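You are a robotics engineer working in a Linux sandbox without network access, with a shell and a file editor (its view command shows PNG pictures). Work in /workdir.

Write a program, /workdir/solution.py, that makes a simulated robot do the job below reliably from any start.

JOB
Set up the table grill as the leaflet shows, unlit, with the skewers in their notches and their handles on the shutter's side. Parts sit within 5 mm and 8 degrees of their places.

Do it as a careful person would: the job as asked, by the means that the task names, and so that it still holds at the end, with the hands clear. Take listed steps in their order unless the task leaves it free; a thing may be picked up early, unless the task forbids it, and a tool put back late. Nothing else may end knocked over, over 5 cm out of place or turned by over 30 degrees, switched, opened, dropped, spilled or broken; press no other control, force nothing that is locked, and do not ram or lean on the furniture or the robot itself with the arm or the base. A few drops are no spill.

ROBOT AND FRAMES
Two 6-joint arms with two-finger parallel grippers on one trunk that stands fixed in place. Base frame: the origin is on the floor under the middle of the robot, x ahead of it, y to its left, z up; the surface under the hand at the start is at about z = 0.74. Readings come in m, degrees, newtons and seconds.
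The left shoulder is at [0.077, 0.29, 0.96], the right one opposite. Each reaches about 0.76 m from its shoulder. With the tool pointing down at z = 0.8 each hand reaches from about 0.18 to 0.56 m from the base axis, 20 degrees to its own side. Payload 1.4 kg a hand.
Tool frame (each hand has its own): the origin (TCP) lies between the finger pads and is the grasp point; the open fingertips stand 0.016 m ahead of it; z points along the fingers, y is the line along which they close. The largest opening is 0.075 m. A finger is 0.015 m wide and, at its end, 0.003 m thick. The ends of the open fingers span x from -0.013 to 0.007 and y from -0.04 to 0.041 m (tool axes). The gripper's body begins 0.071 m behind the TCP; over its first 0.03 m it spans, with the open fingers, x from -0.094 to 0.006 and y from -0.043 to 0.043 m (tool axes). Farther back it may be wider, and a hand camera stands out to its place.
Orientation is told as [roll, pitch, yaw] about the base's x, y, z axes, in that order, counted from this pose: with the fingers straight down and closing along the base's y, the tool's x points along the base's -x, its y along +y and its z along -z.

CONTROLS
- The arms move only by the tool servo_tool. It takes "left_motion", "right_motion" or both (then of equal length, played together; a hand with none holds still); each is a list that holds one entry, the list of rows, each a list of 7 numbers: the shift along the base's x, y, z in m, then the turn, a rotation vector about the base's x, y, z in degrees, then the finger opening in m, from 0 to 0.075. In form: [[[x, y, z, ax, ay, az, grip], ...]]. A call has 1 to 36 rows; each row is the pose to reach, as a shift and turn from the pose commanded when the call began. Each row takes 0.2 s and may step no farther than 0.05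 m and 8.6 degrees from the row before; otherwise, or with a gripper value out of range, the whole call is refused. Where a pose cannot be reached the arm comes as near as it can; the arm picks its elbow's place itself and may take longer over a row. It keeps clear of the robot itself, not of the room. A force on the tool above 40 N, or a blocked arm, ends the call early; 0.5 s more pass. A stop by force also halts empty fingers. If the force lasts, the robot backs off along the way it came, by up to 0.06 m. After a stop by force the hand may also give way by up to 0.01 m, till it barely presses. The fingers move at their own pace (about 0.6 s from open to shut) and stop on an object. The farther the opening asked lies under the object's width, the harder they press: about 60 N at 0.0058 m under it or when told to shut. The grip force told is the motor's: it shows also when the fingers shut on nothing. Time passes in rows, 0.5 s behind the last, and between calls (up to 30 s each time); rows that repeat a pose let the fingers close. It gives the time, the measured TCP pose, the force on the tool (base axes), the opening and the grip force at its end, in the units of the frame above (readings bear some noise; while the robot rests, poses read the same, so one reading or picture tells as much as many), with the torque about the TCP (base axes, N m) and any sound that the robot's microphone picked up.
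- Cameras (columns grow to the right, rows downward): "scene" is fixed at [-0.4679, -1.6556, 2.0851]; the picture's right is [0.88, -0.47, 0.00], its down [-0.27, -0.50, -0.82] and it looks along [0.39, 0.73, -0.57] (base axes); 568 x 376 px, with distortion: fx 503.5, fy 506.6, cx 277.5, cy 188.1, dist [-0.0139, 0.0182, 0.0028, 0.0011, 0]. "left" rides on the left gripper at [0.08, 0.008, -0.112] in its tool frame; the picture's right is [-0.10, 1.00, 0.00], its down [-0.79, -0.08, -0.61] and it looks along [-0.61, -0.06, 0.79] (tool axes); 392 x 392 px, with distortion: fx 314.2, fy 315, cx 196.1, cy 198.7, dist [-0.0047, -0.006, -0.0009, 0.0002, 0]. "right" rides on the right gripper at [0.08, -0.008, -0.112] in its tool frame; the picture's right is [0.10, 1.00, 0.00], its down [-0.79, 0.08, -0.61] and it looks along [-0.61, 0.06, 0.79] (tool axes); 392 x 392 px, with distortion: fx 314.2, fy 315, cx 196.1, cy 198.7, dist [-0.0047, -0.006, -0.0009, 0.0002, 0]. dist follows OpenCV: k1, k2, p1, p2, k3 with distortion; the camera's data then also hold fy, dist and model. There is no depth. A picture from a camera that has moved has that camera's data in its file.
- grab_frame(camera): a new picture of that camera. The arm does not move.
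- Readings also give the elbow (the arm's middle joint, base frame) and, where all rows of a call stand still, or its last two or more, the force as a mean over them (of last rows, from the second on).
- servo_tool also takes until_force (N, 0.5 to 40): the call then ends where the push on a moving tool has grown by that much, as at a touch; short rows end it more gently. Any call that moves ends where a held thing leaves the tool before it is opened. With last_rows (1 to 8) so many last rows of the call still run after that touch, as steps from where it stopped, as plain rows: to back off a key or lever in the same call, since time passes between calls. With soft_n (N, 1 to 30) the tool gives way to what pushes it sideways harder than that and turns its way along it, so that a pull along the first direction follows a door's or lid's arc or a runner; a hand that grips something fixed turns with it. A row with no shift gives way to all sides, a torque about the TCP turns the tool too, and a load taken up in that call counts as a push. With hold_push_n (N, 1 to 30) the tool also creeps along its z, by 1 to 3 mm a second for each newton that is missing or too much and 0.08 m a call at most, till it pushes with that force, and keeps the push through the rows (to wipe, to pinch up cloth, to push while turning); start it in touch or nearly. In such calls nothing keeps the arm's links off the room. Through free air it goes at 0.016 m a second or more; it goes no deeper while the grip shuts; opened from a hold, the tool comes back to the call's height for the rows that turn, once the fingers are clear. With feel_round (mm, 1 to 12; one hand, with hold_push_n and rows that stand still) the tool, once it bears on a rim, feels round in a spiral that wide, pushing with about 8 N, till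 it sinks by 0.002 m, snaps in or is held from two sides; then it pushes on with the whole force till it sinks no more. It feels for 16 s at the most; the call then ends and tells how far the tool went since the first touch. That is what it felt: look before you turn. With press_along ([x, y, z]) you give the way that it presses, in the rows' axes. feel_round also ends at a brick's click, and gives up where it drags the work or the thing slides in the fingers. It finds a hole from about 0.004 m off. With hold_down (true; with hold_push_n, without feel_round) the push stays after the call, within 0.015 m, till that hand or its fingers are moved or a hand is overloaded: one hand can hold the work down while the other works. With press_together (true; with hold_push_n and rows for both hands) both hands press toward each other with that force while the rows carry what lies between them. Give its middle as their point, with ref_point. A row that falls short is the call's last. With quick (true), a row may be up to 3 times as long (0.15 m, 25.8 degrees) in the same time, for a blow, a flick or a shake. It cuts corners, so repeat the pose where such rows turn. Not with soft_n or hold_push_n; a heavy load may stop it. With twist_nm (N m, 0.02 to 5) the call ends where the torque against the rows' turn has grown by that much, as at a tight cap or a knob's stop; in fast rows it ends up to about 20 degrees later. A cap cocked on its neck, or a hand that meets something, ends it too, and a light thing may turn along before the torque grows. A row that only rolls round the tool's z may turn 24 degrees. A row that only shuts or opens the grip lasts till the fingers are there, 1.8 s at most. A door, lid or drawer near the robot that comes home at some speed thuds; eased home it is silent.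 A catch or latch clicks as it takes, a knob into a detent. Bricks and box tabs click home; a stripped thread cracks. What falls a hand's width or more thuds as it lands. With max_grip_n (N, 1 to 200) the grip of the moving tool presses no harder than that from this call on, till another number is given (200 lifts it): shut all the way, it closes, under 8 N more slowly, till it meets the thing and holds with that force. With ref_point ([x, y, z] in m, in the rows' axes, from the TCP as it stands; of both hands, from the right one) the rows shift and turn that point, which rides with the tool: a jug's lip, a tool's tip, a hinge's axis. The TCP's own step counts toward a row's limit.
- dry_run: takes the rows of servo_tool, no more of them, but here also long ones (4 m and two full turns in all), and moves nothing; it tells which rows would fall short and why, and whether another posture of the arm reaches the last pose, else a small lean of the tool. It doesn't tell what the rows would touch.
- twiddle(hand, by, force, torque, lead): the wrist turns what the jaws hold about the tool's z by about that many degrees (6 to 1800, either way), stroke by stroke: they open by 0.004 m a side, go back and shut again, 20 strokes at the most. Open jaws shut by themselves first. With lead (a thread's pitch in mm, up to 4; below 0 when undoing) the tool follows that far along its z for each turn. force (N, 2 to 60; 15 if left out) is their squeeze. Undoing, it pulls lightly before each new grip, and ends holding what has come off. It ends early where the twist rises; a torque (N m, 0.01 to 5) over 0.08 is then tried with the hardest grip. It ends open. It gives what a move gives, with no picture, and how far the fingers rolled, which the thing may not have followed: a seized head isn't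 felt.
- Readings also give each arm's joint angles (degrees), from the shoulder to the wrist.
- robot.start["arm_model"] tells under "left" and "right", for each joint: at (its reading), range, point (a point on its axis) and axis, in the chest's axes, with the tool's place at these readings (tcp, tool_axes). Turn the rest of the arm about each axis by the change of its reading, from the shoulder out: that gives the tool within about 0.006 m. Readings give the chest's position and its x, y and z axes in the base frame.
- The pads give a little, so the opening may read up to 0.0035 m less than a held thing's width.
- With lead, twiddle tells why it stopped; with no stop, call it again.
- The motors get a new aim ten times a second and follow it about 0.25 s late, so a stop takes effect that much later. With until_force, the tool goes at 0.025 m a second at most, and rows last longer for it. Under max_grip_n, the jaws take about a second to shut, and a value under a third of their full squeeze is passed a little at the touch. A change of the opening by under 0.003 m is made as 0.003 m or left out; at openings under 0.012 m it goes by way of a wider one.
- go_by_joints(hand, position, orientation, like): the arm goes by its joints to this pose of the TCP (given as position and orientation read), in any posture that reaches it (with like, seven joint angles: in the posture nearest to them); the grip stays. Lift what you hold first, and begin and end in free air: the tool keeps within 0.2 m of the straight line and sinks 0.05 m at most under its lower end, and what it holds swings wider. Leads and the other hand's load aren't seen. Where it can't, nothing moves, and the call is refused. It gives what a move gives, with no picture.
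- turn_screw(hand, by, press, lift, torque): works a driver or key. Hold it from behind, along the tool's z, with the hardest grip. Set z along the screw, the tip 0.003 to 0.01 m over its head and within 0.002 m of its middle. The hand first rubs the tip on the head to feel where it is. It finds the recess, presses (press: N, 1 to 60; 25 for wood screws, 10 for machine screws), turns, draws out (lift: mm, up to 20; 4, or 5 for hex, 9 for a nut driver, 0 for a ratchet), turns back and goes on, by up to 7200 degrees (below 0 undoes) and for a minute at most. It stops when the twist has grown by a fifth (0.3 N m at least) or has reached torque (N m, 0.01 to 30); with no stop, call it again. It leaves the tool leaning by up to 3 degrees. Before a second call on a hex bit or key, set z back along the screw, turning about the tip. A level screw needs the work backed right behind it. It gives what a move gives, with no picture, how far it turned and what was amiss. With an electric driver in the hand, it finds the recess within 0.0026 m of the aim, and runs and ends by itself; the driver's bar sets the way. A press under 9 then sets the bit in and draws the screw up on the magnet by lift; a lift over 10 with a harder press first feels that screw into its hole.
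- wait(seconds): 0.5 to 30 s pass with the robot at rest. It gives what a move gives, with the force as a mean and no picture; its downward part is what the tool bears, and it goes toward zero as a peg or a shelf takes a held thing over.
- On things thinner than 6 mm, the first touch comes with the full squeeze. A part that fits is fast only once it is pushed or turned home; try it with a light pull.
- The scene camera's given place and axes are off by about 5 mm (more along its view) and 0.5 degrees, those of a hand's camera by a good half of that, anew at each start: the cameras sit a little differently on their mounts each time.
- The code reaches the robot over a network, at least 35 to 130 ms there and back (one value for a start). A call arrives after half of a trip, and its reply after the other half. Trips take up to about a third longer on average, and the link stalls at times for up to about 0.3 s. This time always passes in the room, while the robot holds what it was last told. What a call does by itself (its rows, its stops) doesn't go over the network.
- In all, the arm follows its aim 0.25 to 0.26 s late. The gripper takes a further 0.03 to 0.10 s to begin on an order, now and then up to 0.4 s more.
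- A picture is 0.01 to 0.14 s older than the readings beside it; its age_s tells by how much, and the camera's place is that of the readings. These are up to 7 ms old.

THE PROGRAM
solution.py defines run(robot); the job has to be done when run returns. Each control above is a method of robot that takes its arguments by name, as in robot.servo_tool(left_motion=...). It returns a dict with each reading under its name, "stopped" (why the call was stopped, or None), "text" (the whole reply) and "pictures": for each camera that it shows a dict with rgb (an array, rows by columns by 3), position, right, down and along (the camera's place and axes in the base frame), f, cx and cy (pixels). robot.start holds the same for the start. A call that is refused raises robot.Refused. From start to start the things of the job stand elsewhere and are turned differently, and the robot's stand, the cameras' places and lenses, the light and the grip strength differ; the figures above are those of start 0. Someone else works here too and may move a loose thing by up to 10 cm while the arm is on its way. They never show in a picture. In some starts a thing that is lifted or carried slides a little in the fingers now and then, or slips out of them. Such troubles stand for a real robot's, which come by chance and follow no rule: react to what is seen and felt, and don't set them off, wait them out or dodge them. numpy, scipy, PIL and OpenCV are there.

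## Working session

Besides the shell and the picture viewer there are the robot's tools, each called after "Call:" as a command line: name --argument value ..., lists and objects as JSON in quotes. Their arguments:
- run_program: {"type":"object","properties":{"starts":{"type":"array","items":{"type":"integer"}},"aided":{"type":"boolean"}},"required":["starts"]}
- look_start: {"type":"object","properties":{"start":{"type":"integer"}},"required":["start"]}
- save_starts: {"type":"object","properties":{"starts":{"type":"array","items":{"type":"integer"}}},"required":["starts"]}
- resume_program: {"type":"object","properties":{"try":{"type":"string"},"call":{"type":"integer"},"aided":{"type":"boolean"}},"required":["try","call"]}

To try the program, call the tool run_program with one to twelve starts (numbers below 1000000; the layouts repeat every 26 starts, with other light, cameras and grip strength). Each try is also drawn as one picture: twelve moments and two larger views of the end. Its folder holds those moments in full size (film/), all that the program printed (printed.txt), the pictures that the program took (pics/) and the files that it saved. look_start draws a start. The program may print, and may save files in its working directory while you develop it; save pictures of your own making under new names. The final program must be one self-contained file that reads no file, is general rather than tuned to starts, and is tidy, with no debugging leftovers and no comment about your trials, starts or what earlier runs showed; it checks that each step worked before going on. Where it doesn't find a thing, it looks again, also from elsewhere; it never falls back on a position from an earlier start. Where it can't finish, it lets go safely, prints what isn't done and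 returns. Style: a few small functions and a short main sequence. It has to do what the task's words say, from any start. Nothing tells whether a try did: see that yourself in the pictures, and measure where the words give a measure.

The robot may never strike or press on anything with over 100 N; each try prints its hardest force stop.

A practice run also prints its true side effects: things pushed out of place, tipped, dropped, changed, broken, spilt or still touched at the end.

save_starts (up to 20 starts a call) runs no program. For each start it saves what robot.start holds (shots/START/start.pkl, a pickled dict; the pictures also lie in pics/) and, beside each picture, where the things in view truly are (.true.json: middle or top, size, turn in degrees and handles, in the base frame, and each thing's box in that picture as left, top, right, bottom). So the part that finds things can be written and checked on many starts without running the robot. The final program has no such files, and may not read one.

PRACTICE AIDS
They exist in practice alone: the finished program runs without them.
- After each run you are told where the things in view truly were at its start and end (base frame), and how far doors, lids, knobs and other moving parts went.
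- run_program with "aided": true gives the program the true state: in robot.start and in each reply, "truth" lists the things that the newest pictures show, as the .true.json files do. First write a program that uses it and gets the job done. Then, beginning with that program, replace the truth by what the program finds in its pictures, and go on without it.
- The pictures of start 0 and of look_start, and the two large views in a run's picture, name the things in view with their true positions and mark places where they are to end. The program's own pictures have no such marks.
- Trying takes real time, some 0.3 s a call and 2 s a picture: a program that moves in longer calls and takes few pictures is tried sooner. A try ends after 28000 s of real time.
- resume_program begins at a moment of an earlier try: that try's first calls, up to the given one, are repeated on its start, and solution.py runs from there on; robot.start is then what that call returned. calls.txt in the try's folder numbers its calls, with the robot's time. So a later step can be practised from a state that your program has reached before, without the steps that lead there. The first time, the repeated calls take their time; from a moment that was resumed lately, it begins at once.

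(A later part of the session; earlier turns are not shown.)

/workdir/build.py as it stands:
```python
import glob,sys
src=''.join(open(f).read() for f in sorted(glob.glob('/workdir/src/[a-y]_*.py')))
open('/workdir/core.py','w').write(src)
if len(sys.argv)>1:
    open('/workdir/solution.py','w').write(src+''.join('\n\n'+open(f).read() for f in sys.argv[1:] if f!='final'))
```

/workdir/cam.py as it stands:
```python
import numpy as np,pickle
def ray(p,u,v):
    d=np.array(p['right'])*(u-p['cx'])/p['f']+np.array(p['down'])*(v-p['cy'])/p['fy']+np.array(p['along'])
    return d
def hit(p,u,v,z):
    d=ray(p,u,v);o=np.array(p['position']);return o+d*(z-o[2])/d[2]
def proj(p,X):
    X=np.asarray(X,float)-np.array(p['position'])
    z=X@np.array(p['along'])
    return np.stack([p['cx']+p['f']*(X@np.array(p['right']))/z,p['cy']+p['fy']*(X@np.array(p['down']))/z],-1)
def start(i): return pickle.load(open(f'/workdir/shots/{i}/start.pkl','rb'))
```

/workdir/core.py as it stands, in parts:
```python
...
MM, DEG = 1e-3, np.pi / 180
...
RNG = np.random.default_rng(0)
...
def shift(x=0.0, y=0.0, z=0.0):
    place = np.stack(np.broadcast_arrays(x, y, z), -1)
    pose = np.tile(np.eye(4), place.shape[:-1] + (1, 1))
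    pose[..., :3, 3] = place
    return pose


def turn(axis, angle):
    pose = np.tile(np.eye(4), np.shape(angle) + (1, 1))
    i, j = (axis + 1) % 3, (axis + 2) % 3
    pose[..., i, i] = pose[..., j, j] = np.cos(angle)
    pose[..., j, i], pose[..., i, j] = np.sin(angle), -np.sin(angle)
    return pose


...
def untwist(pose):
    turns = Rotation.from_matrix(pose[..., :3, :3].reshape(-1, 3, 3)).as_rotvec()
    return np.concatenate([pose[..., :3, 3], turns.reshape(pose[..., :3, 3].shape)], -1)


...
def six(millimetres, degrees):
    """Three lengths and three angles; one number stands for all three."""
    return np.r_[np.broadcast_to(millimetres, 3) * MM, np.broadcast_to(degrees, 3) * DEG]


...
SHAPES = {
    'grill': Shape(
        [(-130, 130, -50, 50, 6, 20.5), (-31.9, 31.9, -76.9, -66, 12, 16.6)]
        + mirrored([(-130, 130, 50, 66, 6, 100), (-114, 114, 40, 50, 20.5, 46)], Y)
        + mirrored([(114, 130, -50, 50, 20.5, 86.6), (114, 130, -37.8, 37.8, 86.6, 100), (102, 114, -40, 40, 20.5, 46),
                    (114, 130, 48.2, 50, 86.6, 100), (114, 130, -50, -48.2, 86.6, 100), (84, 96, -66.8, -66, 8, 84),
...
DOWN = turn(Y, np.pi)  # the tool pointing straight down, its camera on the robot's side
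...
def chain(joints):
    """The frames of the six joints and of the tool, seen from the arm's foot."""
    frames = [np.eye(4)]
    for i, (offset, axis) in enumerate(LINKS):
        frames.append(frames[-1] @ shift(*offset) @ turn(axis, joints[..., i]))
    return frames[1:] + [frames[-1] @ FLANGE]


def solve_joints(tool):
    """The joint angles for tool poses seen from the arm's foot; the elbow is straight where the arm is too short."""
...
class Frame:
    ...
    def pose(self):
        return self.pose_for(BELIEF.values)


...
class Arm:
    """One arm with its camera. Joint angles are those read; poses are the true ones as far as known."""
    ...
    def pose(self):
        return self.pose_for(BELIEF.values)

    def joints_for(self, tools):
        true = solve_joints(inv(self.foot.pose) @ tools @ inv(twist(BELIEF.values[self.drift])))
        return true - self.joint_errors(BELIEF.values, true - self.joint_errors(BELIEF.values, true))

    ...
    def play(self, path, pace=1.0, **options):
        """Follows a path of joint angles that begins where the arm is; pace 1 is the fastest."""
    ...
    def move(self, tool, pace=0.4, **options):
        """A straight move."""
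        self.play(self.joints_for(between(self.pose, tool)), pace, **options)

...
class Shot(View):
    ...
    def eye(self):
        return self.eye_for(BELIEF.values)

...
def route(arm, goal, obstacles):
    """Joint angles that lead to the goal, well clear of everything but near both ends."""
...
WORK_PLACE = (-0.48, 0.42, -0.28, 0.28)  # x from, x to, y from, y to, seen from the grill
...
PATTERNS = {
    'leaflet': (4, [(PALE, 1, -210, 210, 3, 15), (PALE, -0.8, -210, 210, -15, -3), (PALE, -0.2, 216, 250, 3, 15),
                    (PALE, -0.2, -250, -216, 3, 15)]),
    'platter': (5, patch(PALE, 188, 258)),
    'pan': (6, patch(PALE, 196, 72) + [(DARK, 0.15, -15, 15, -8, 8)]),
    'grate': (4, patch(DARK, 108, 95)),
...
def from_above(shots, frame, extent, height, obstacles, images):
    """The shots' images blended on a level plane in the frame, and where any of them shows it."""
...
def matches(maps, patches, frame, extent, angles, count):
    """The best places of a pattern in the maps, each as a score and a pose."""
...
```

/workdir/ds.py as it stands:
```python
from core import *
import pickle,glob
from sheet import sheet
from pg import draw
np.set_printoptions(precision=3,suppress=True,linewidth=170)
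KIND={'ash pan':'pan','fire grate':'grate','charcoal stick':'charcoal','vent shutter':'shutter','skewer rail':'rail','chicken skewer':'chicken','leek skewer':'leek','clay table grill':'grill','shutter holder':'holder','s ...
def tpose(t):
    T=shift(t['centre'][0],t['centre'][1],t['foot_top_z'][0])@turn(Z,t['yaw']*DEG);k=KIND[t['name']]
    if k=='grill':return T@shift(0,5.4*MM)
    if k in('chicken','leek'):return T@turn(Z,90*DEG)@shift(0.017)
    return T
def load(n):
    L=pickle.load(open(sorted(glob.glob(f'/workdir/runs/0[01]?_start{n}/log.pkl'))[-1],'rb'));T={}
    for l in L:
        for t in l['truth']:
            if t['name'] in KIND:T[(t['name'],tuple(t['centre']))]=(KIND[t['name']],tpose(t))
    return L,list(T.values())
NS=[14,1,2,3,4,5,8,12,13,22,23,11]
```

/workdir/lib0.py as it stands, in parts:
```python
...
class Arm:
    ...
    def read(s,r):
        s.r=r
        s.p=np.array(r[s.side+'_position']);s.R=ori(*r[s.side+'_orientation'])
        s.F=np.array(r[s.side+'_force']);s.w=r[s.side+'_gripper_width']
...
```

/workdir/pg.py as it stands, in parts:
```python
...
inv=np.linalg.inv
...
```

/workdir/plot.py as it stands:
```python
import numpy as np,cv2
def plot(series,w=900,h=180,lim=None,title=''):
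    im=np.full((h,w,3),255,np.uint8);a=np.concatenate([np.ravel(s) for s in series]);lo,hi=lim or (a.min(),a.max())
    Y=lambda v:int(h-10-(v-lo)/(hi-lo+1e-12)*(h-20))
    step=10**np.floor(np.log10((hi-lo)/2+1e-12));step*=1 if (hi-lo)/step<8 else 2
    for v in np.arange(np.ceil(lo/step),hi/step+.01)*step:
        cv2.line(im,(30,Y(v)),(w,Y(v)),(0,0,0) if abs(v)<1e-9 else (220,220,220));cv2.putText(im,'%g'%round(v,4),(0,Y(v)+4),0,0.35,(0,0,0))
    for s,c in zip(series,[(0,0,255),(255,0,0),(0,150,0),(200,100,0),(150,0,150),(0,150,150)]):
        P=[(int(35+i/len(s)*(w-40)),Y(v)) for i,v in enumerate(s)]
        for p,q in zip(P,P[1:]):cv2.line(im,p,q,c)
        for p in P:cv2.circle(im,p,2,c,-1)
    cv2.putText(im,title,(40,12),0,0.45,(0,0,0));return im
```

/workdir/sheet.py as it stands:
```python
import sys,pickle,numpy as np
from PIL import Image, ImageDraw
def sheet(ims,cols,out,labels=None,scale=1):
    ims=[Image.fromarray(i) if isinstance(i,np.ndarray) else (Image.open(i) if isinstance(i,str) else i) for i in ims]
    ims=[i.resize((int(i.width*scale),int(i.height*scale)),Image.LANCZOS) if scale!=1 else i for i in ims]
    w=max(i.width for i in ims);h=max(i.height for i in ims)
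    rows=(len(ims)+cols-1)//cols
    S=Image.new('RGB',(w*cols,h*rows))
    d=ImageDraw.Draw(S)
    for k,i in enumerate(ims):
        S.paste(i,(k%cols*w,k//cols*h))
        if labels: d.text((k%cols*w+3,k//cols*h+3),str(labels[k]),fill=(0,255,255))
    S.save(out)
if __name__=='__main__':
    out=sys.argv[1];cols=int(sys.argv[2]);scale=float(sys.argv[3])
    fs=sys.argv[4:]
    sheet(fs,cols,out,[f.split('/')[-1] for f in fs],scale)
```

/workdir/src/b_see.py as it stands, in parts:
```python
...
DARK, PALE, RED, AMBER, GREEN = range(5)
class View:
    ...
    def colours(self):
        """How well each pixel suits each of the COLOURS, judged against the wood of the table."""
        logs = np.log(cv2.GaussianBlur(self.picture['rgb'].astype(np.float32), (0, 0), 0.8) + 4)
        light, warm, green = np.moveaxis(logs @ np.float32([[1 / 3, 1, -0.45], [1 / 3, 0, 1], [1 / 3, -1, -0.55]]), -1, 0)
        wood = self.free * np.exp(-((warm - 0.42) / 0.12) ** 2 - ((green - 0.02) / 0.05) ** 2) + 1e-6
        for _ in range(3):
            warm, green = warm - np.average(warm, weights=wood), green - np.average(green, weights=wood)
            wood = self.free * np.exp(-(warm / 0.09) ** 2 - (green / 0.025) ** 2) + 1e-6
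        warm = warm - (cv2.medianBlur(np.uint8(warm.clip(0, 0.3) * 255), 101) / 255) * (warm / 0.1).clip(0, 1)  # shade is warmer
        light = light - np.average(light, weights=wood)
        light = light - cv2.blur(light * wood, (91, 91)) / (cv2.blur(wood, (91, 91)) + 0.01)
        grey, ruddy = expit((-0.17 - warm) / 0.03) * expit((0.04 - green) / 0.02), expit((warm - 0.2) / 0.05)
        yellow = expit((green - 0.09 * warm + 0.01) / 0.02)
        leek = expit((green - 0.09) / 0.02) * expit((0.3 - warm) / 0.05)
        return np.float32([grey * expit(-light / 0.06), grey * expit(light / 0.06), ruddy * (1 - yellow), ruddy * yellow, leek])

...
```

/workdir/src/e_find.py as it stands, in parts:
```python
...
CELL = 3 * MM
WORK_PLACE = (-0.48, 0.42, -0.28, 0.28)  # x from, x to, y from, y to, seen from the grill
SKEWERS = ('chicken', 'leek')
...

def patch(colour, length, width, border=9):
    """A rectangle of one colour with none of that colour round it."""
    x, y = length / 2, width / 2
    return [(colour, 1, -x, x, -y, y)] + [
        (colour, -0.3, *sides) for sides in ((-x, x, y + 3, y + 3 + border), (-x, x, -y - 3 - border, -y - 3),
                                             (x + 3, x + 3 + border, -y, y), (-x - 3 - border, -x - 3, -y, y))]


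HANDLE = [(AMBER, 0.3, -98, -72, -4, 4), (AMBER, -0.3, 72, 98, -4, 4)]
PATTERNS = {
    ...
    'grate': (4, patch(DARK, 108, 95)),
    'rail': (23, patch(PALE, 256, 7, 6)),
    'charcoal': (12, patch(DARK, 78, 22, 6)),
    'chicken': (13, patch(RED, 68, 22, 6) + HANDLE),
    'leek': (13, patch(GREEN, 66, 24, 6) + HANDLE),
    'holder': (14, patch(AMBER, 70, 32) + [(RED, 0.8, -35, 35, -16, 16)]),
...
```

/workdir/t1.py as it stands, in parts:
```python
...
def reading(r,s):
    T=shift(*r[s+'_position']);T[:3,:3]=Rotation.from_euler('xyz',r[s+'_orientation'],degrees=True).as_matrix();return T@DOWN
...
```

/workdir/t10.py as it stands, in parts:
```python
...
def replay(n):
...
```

View /workdir/view/a.png

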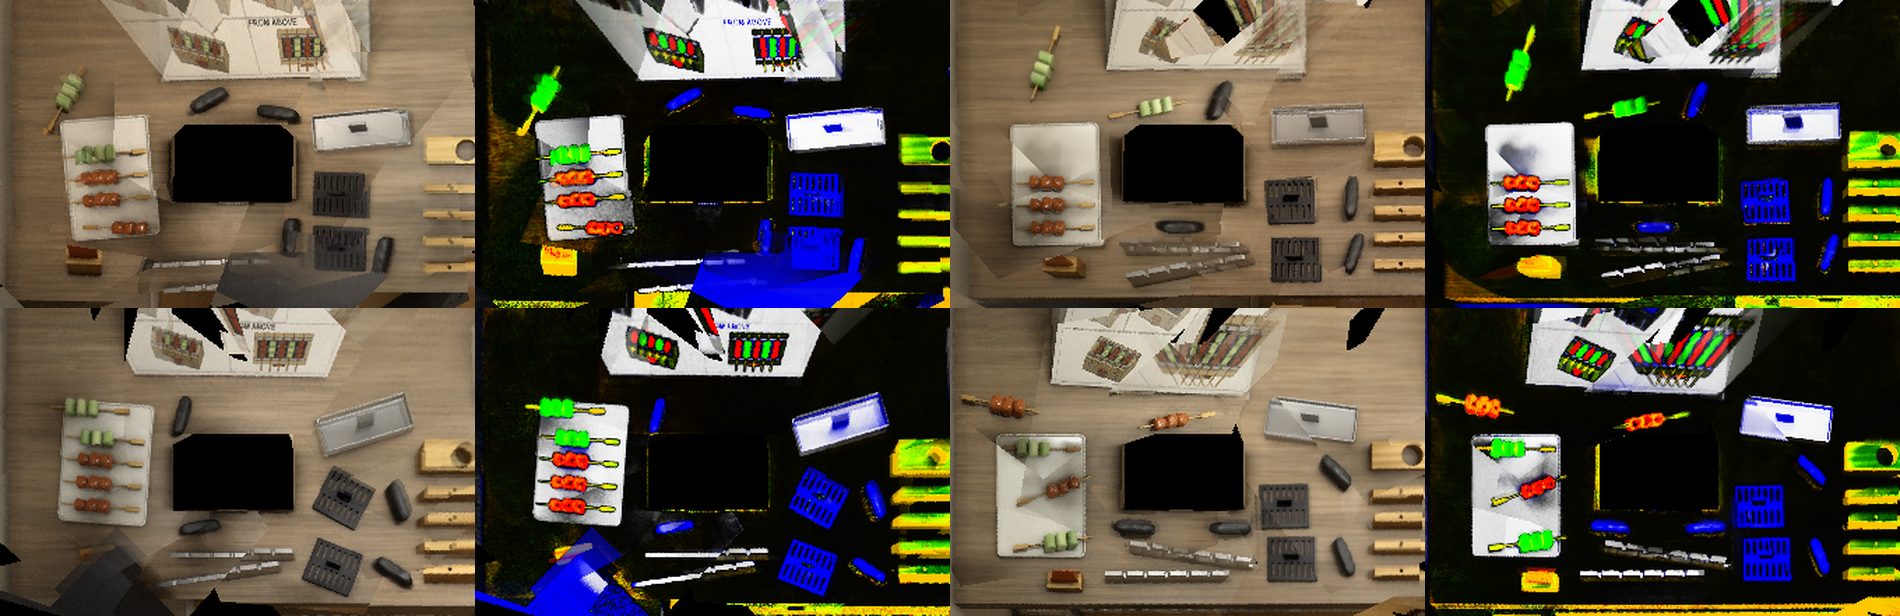

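```bash
cd /workdir; cat > t11.py <<'E'
from t10 import *
ims=[]
for n in (4,11):
    S,g,T=replay(n);screens=[(g.shape,g.pose),(SHAPES['trunk'],np.eye(4))]
    m,seen=from_above(S,g.pose,WORK_PLACE,0.013,screens,lambda s:s.colours)
    for s,p in matches(m,PATTERNS['leek'][1],g.pose,WORK_PLACE,np.arange(0,360,3)*DEG,4):print(round(s,2),untwist(inv(g.pose)@p)[[0,1,5]]/(1,1,DEG))
    print([untwist(inv(g.pose)@p)[[0,1,5]]/(1,1,DEG) for k,p in T if k=='leek'])
    ims.append((np.moveaxis(m,0,-1)@[[0,0,255],[255,255,255],[255,0,0],[255,200,0],[0,255,0]]).clip(0,255).swapaxes(0,1)[::-1].astype(np.uint8))
sheet(ims,2,'view/a.png',None,2.5)
E
python t11.py
```

```text
0.74 [-0.342  0.155 54.   ]
0.71 [-0.357  0.164 66.   ]
0.56 [ -0.324   0.026 -36.   ]
0.55 [ -0.288   0.035 180.   ]
[array([  -0.287,    0.026, -175.006]), array([-0.349,  0.159, 60.994])]
0.89 [-0.063  0.128 12.   ]
0.56 [-0.084  0.122 54.   ]
0.45 [-0.303  0.203 33.   ]
0.44 [ -0.291   0.224 111.   ]
[array([  -0.301,    0.209, -109.983]), array([-0.059,  0.129, 11.017])]
```

View /workdir/view/a.png

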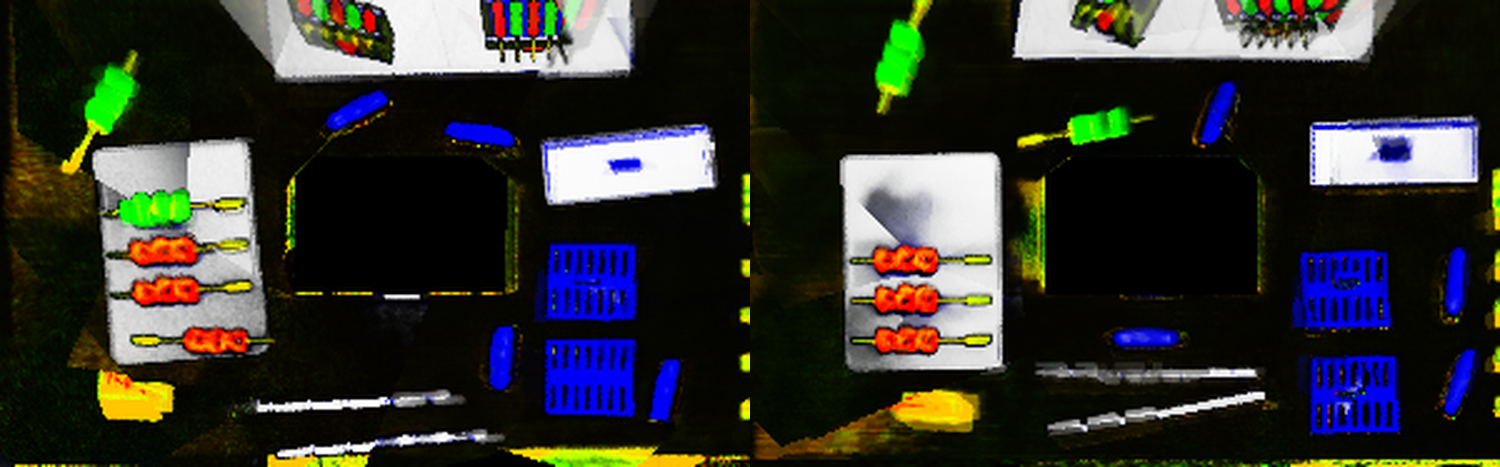

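```bash
cd /workdir; python - <<'E'
s=open('src/b_see.py').read()
s=s.replace("expit((0.3 - warm) / 0.05)","expit((0.2 - warm) / 0.04)")
open('src/b_see.py','w').write(s)
s=open('src/e_find.py').read()
s=s.replace('''def patch(colour, length, width, border=9):
    """A rectangle of one colour with none of that colour round it."""
    x, y = length / 2, width / 2
    return [(colour, 1, -x, x, -y, y)] + [
        (colour, -0.3, *sides) for sides in ((-x, x, y + 3, y + 3 + border), (-x, x, -y - 3 - border, -y - 3),
                                             (x + 3, x + 3 + border, -y, y), (-x - 3 - border, -x - 3, -y, y))]
''','''def patch(colour, length, width):
    """A rectangle of one colour with none of that colour round it."""
    x, y = length / 2, width / 2
    sides = (-x, x, y + 4, y + 12), (-x, x, -y - 12, -y - 4), (x + 4, x + 12, -y, y), (-x - 12, -x - 4, -y, y)
    return [(colour, 1, -x, x, -y, y)] + [(colour, weight, *side) for weight, side in zip((-.3, -.3, -.2, -.2), sides)]
''')
s=s.replace("patch(PALE, 256, 7, 6)","patch(PALE, 258, 8)").replace("patch(DARK, 78, 22, 6)","patch(DARK, 82, 24)").replace("patch(RED, 68, 22, 6)","patch(RED, 72, 26)").replace("patch(GREEN, 66, 24, 6)","patch(GREEN, 70, 28)")
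s=s.replace("HANDLE = [(AMBER, 0.3, -98, -72, -4, 4), (AMBER, -0.3, 72, 98, -4, 4)]","HANDLE = [(AMBER, 0.2, -98, -72, -4, 4), (AMBER, -0.1, -98, -72, 9, 17), (AMBER, -0.1, -98, -72, -17, -9)]")
s=s.replace("(-0.48, 0.42, -0.28, 0.28)","(-0.48, 0.42, -0.28, 0.32)")
open('src/e_find.py','w').write(s)
E
cat > x_fric.py <<'E'
import pickle
def run(robot):
    a=Arm(robot,'left');b=Arm(robot,'right')
    ob=[(SHAPES['trunk'],np.eye(4)),(SHAPES['unknown'],np.eye(4))]
    park=np.array([0,-25,95,84,0,0])*DEG
    cmd=a.reading.copy();log=[]
    send=a.send
    def send2(start,poses,**k):
        send(start,poses,**k)
        cmd[:3,3]+=poses[-1,:3,3]-start[:3,3];cmd[:3,:3]=poses[-1,:3,:3]@start[:3,:3].T@cmd[:3,:3]
        log.append((solve_joints(inv(a.foot.base)@cmd),a.joints,a.force,len(poses)))
    a.send=send2
    b.play(route(b,park,ob))
    for P in [shift(0.42,0.15,0.93)@DOWN,shift(0.42,0.05,0.92)@turn(Z,-80*DEG)@DOWN,shift(0.3,0.3,0.9)@turn(Y,-0.3)@DOWN]:
        a.play(route(a,a.joints_for(P),ob))
        for k in range(45):
            d=RNG.normal(size=3);d*=RNG.choice([0.001,0.002,0.004,0.01,0.03])/norm(d)
            T=shift(*d)@a.pose if norm(a.pose[:3,3]-P[:3,3])<0.025 else P
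            a.move(T)
    pickle.dump(log,open('fr.pkl','wb'))
E
python build.py x_fric.py;export OMP_NUM_THREADS=1; (python t10.py 0 > /tmp/o0 & python t10.py 1 > /tmp/o1; wait); cat /tmp/o0 /tmp/o1
```

```text
14 17 / 17 7.5 leaflet [-0.015  0.194] 0.84; charcoal 0.49 (-27 -84 -36)
2 17 / 17 7.2 leaflet [0.09  0.206] 0.79
4 17 / 17 7.7 leaflet [0.057 0.197] 0.83; rail 0.74 (11 -2 0); holder 0.61 (-10 -13 -8)
8 17 / 17 9.7 leaflet [-0.018  0.185] 0.80
13 17 / 17 9.2 leaflet [0.027 0.215] 0.85; charcoal 0.68 (2 1 8); chicken 0.46 (-5 -9 1)
23 17 / 17 7.9 leaflet [0.03  0.218] 0.79; charcoal 0.65 (-7 -7 -1); leek 0.59 (4 10 4)
1 17 / 17 7.9 leaflet [-0.069  0.188] 0.59; charcoal 0.73 (1 -9 -1); chicken 0.50 (-4 -9 -4)
3 17 / 17 8.1 leaflet [0.018 0.209] 0.81
5 17 / 17 7.9 leaflet [0.057 0.215] 0.79
12 17 / 17 6.8 leaflet [-0.033  0.221] 0.79; rail 0.56 (28 -1 -0)
22 17 / 17 8.1 leaflet [-0.003  0.218] 0.79; charcoal 0.73 (6 -7 1)
11 17 / 17 8.8 leaflet [0.051 0.218] 0.83; holder 0.61 (13 -2 -7)
```

Call:
run_program --starts '[8,22]' --aided true

```text
start 8: the program ran to its end; ended at 122 s after 139 calls; force stops 0; side effects: none; picture: runs/011_start8/film.png
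truly, at the start (base frame, m): ash pan middle [0.727, -0.309, 0.752], turned -81.0 degrees; fire grate middle [0.428, -0.237, 0.752], turned -87.0 degrees; fire grate middle [0.56, -0.264, 0.752], turned -81.0 degrees; charcoal stick middle [0.415, -0.363, 0.751], turned 5.0 degrees; charcoal stick middle [0.585, -0.396, 0.751], turned -25.0 degrees; charcoal stick middle [0.509, 0.039, 0.751], turned -88.0 degrees; charcoal stick middle [0.506, -0.07, 0.751], turned -93.0 degrees; vent shutter middle [0.414, 0.271, 0.766], turned -107.0 degrees; skewer rail middle [0.402, -0.018, 0.752], turned -90.0 degrees; skewer rail middle [0.455, -0.017, 0.752], turned -85.0 degrees; chicken skewer middle [0.49, 0.225, 0.754], turned 0.0 degrees; leek skewer middle [0.609, 0.225, 0.754], turned 175.0 degrees; chicken skewer middle [0.538, 0.225, 0.754], turned 0.0 degrees; leek skewer middle [0.682, 0.225, 0.754], turned 0.0 degrees; chicken skewer middle [0.75, 0.158, 0.75], turned -171.0 degrees; shutter holder middle [0.414, 0.271, 0.748], turned -107.0 degrees
truly, at the end (base frame, m): ash pan middle [0.727, -0.309, 0.752], turned -81.0 degrees; fire grate middle [0.428, -0.237, 0.752], turned -87.0 degrees; fire grate middle [0.56, -0.264, 0.752], turned -81.0 degrees; charcoal stick middle [0.415, -0.363, 0.751], turned 5.0 degrees; charcoal stick middle [0.585, -0.396, 0.751], turned -25.0 degrees; charcoal stick middle [0.509, 0.039, 0.751], turned -88.0 degrees; charcoal stick middle [0.506, -0.07, 0.751], turned -93.0 degrees; vent shutter middle [0.414, 0.271, 0.766], turned -107.0 degrees; skewer rail middle [0.402, -0.018, 0.752], turned -90.0 degrees; skewer rail middle [0.455, -0.017, 0.752], turned -85.0 degrees; chicken skewer middle [0.49, 0.225, 0.754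], turned 0.0 degrees; leek skewer middle [0.609, 0.225, 0.754], turned 175.0 degrees; chicken skewer middle [0.538, 0.225, 0.754], turned 0.0 degrees; leek skewer middle [0.682, 0.225, 0.754], turned 0.0 degrees; chicken skewer middle [0.75, 0.158, 0.75], turned -171.0 degrees; shutter holder middle [0.414, 0.271, 0.748], turned -107.0 degrees

start 22: the program ran to its end; ended at 133 s after 139 calls; force stops 0; side effects: none; picture: runs/011_start22/film.png
truly, at the start (base frame, m): ash pan middle [0.707, 0.252, 0.752], turned 151.0 degrees; fire grate middle [0.443, 0.086, 0.752], turned -67.0 degrees; fire grate middle [0.565, 0.175, 0.752], turned -73.0 degrees; charcoal stick middle [0.525, -0.014, 0.751], turned 101.0 degrees; charcoal stick middle [0.638, 0.082, 0.751], turned 65.0 degrees; charcoal stick middle [0.297, 0.346, 0.751], turned -35.0 degrees; charcoal stick middle [0.438, 0.542, 0.751], turned -150.0 degrees; vent shutter middle [0.104, 0.458, 0.766], turned -34.0 degrees; skewer rail middle [0.256, 0.242, 0.752], turned 143.0 degrees; skewer rail middle [0.307, 0.253, 0.752], turned -45.0 degrees; chicken skewer middle [0.179, 0.526, 0.754], turned 41.0 degrees; leek skewer middle [0.288, 0.62, 0.754], turned 41.0 degrees; chicken skewer middle [0.215, 0.557, 0.754], turned 41.0 degrees; leek skewer middle [0.31, 0.688, 0.754], turned 42.0 degrees; chicken skewer middle [0.251, 0.589, 0.754], turned 41.0 degrees; shutter holder middle [0.104, 0.458, 0.748], turned -34.0 degrees
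truly, at the end (base frame, m): ash pan middle [0.707, 0.252, 0.752], turned 151.0 degrees; fire grate middle [0.443, 0.086, 0.752], turned -67.0 degrees; fire grate middle [0.565, 0.175, 0.752], turned -73.0 degrees; charcoal stick middle [0.525, -0.014, 0.751], turned 101.0 degrees; charcoal stick middle [0.638, 0.082, 0.751], turned 65.0 degrees; charcoal stick middle [0.297, 0.346, 0.751], turned -35.0 degrees; charcoal stick middle [0.438, 0.542, 0.751], turned -150.0 degrees; vent shutter middle [0.104, 0.458, 0.766], turned -34.0 degrees; skewer rail middle [0.256, 0.242, 0.752], turned 143.0 degrees; skewer rail middle [0.307, 0.253, 0.752], turned -45.0 degrees; chicken skewer middle [0.179, 0.526, 0.754], turned 41.0 degrees; leek skewer middle [0.288, 0.62, 0.754], turned 41.0 degrees; chicken skewer middle [0.215, 0.557, 0.754], turned 41.0 degrees; leek skewer middle [0.31, 0.688, 0.754], turned 42.0 degrees; chicken skewer middle [0.251, 0.589, 0.754], turned 41.0 degrees; clay table grill middle [0.423, 0.37, 0.79], turned -45.0 degrees
```

```bash
cd /workdir; cat > t12.py <<'E'
from ds import *
from plot import plot
ims=[]
for n in(8,22):
    L=pickle.load(open(f'runs/011_start{n}/fr.pkl','rb'));C=np.array([l[0] for l in L])/DEG;Q=np.array([l[1] for l in L])/DEG
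    O=C-Q;dC=np.diff(C,axis=0)
    for j in range(6):
        ims.append(plot([O[:,j],np.r_[0,dC[:,j]].clip(-1,1)*0.5+np.median(O[:,j])][:1],w=950,h=150,title=f'{n} j{j} cmd-meas'))
        best=[]
        for b in np.arange(0,1,0.02):
            o=0;E=[]
            c=np.median(O[:,j])
            pred=np.clip(O[:-1,j]-c+dC[:,j],-b,b);best.append((np.std(pred-(O[1:,j]-c)),b))
        print(n,j,'naive',np.std(np.diff(O[:,j])).round(3),'play',np.round(min(best),3),'const',np.std(O[:,j]).round(3))
sheet([ims[i//2+6*(i%2)] for i in range(12)],2,'view/a.png')
E
python t12.py
```

```text
8 0 naive 0.518 play [2.73 0.98] const 3.175
8 1 naive 1.856 play [3.946 0.98 ] const 4.289
8 2 naive 3.769 play [8.606 0.98 ] const 8.988
8 3 naive 1.995 play [4.518 0.98 ] const 4.945
8 4 naive 0.21 play [0.219 0.98 ] const 0.724
8 5 naive 0.61 play [2.617 0.98 ] const 3.175
22 0 naive 0.527 play [2.76 0.98] const 3.183
22 1 naive 1.64 play [3.74 0.98] const 4.094
22 2 naive 3.294 play [8.14 0.98] const 8.538
22 3 naive 1.769 play [4.38 0.98] const 4.78
22 4 naive 0.223 play [0.206 0.98 ] const 0.693
22 5 naive 0.584 play [2.593 0.98 ] const 3.114
```

View /workdir/view/a.png

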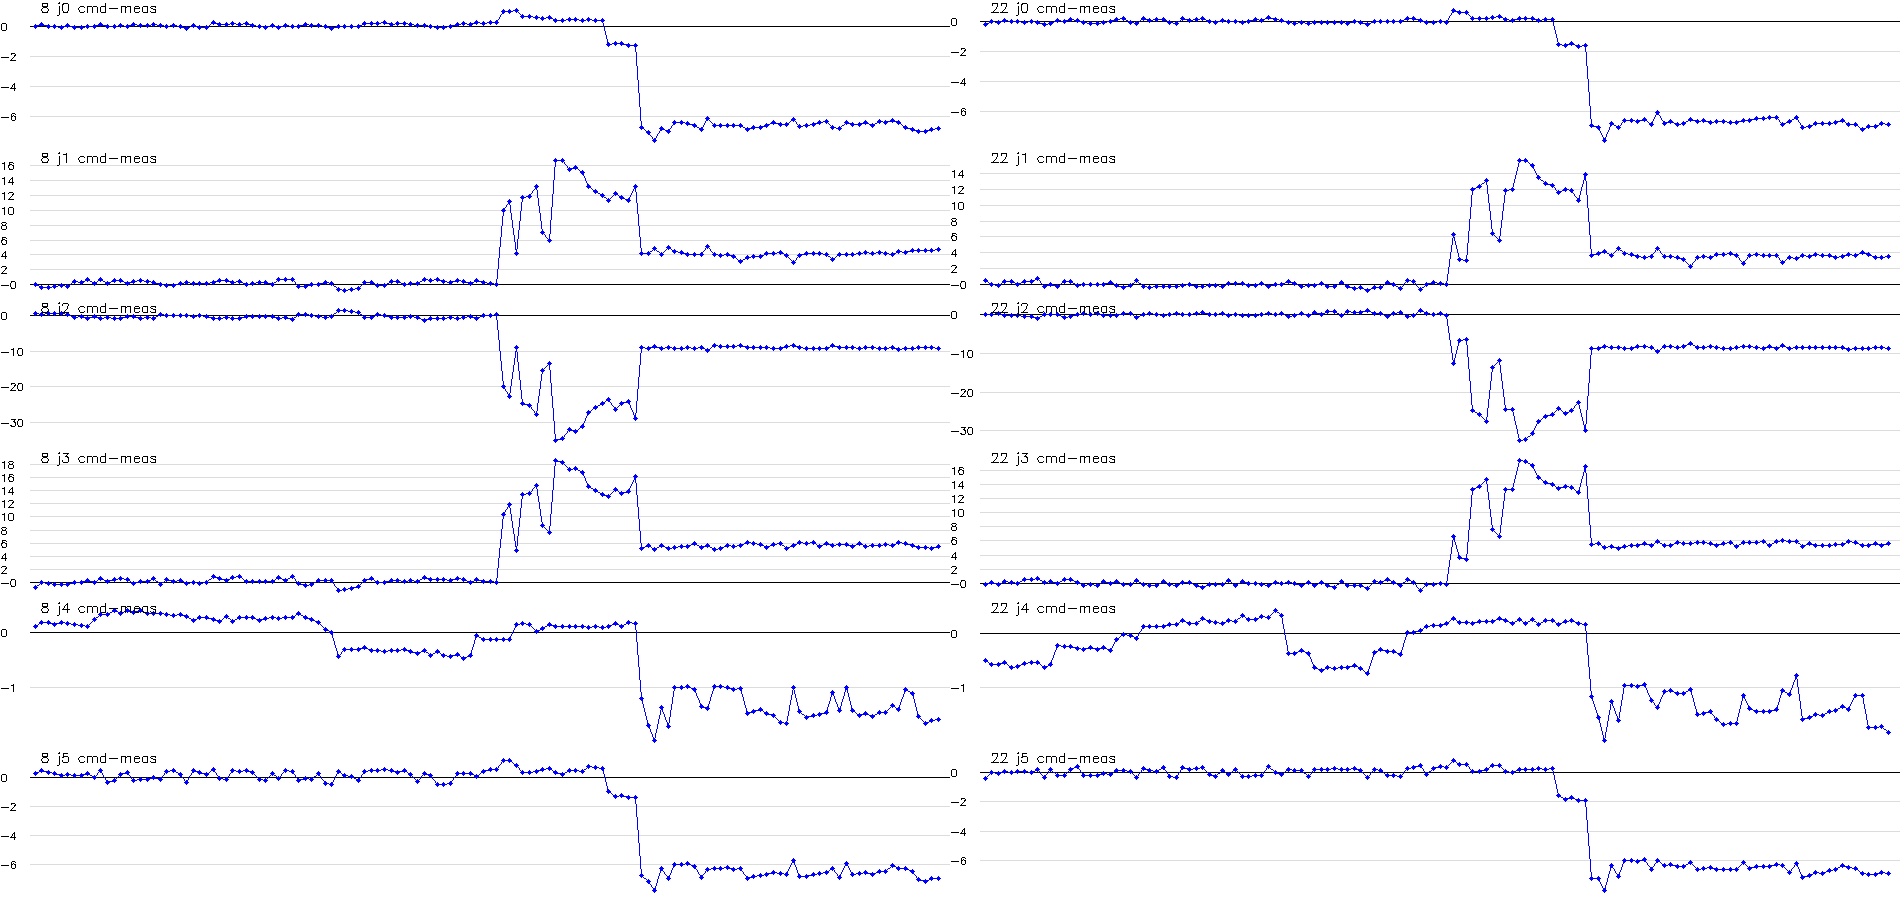

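```bash
cd /workdir; sed -i 's/fr.pkl.,.rb.));/fr.pkl'"'"','"'"'rb'"'"'))[:70];/' t12.py; sed -i "s/\]\[:1\],w=950/],w=950/; s/np.r_\[0,dC\[:,j\]\].clip(-1,1)\*0.5+np.median(O\[:,j\])/np.r_[0,np.diff(Q[:,j])].clip(-1,1)/" t12.py; python t12.py; python - <<'E'
import pickle,numpy as np
np.set_printoptions(precision=1,suppress=True)
L=pickle.load(open('/workdir/runs/011_start8/fr.pkl','rb'))
print(np.degrees(L[69][1]),np.degrees(L[72][1]),np.degrees(L[80][1]),np.degrees(L[85][1]))
E
```

```text
8 0 naive 0.094 play [0.077 0.06 ] const 0.097
8 1 naive 0.323 play [0.248 0.26 ] const 0.341
8 2 naive 0.476 play [0.504 0.28 ] const 0.572
8 3 naive 0.428 play [0.337 0.26 ] const 0.418
8 4 naive 0.087 play [0.065 0.54 ] const 0.295
8 5 naive 0.351 play [0.122 0.32 ] const 0.295
22 0 naive 0.112 play [0.084 0.06 ] const 0.104
22 1 naive 0.368 play [0.168 0.26 ] const 0.291
22 2 naive 0.5 play [0.357 0.18 ] const 0.391
22 3 naive 0.411 play [0.222 0.24 ] const 0.307
22 4 naive 0.137 play [0.103 0.46 ] const 0.35
22 5 naive 0.303 play [0.081 0.26 ] const 0.23
[-38.2  49.8  46.6  83.2  -0.3  41.6] [-36.3  54.8  36.4  88.3  -0.3  43.6] [-38.4  49.   48.2  82.4   0.1  41.8] [-37.4  52.8  39.6  87.1   0.   42.3]
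```

View /workdir/view/a.png

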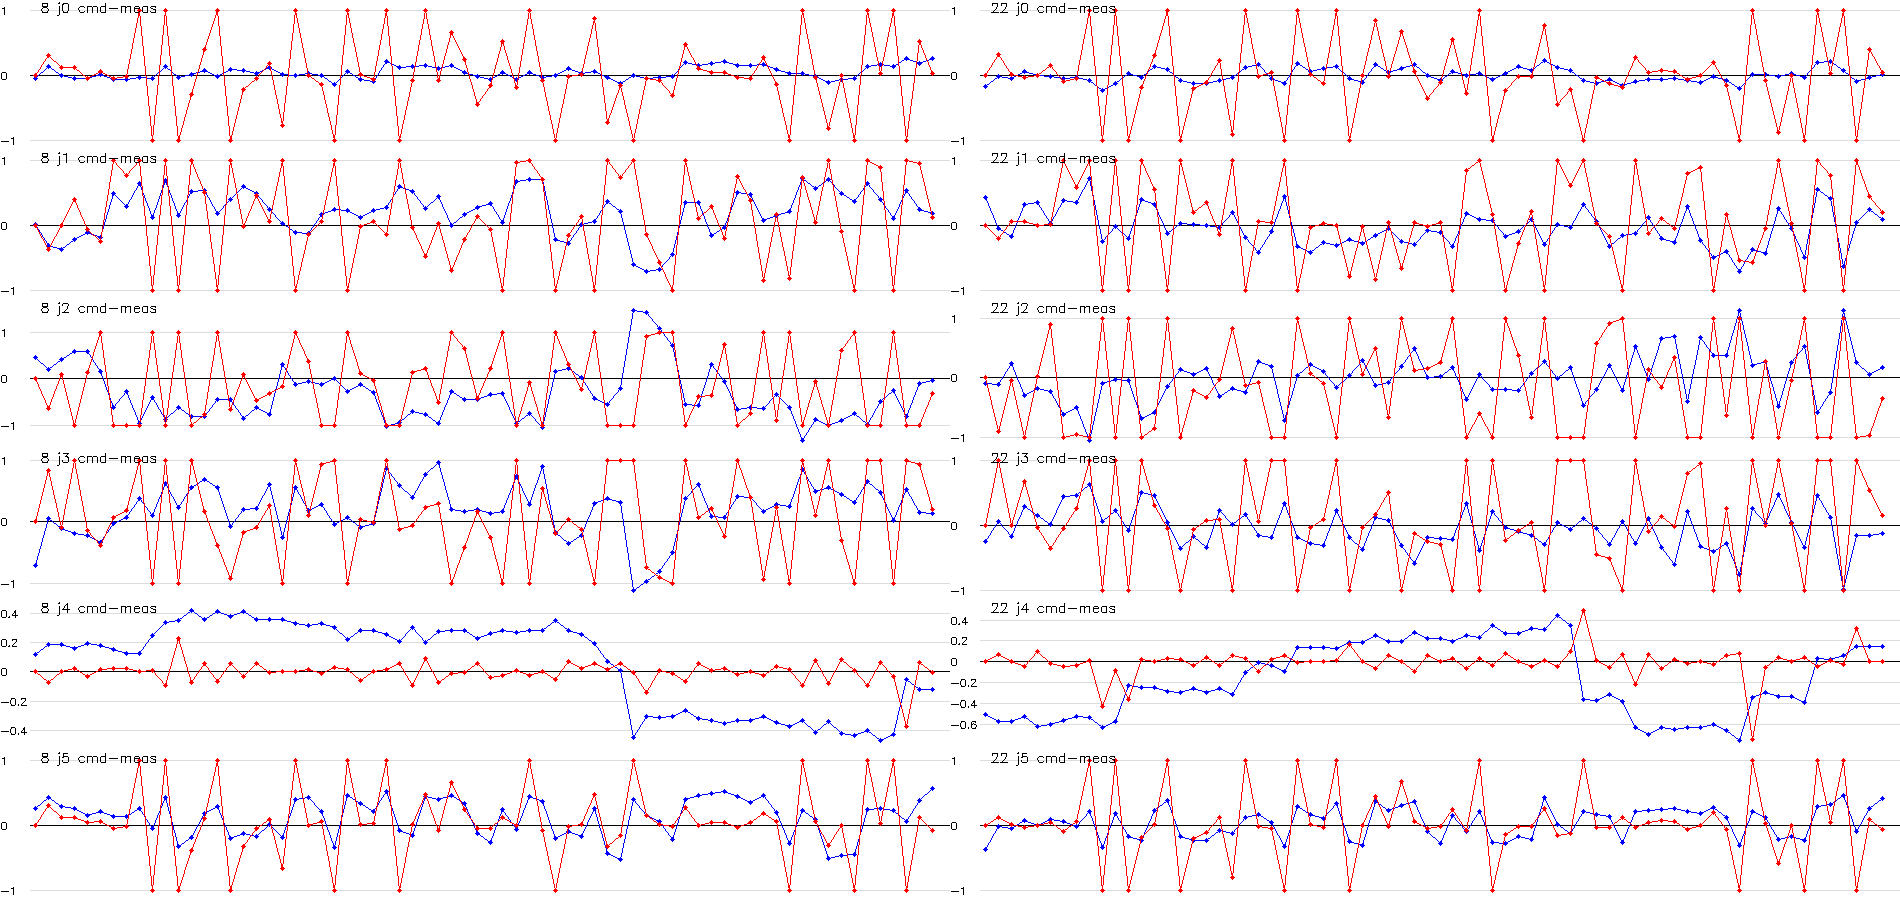

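```bash
cd /workdir; cat > t13.py <<'E'
from ds import *
from scipy.optimize import minimize
for n in(8,22):
    L=pickle.load(open(f'runs/011_start{n}/fr.pkl','rb'))[:70];C=np.array([l[0] for l in L]);Q=np.array([l[1] for l in L])
    def err(b,k=1):
        o=np.zeros(6);E=[]
        for i in range(1,len(L)):
            dc=C[i]-C[i-1];o2=np.clip(o+dc*k,-b,b);q=Q[i-1]+dc-(o2-o)
            E.append(untwist(inv(chain(q)[-1])@chain(Q[i])[-1])/six(1,1));o=np.clip(o+dc-(Q[i]-Q[i-1]),-b,b)
        return np.array(E)
    big=norm(chain(C[1:])[-1][:,:3,3]-chain(C[:-1])[-1][:,:3,3],axis=1)>0.005
    f=lambda E:(np.sqrt((E[big]**2).mean(0)).round(2),np.sqrt((E[~big]**2).mean(0)).round(2))
    print(n,'naive',*f(err(np.zeros(6))))
    for k in (1,0.5):
      r=minimize(lambda b:(np.abs(err(np.abs(b)*DEG,k))*[1,1,1,3,3,3]).sum(),[.08,.25,.25,.25,.45,.3],method='Powell',options=dict(maxiter=3))
      print(k,np.abs(r.x),*f(err(np.abs(r.x)*DEG,k)))
E
python t13.py
```

```text
8 naive [0.97 1.16 1.65 0.22 0.3  0.41] [0.78 0.65 1.04 0.13 0.2  0.13]
1 [0.037 0.224 0.159 0.203 3.038 0.329] [0.96 0.69 0.98 0.11 0.23 0.14] [0.79 0.58 0.52 0.09 0.16 0.08]
0.5 [0.035 0.239 0.17  0.219 3.038 0.328] [0.89 0.72 1.02 0.12 0.21 0.13] [0.77 0.58 0.59 0.1  0.15 0.08]
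22 naive [0.82 1.11 1.67 0.28 0.34 0.31] [0.49 0.67 1.06 0.11 0.18 0.1 ]
1 [0.057 0.264 0.242 0.256 0.138 0.256] [0.77 0.71 0.8  0.19 0.12 0.11] [0.59 0.5  0.92 0.1  0.14 0.05]
0.5 [0.049 0.247 0.196 0.249 0.524 0.249] [0.75 0.76 0.76 0.18 0.12 0.13] [0.55 0.49 0.99 0.1  0.15 0.06]
```

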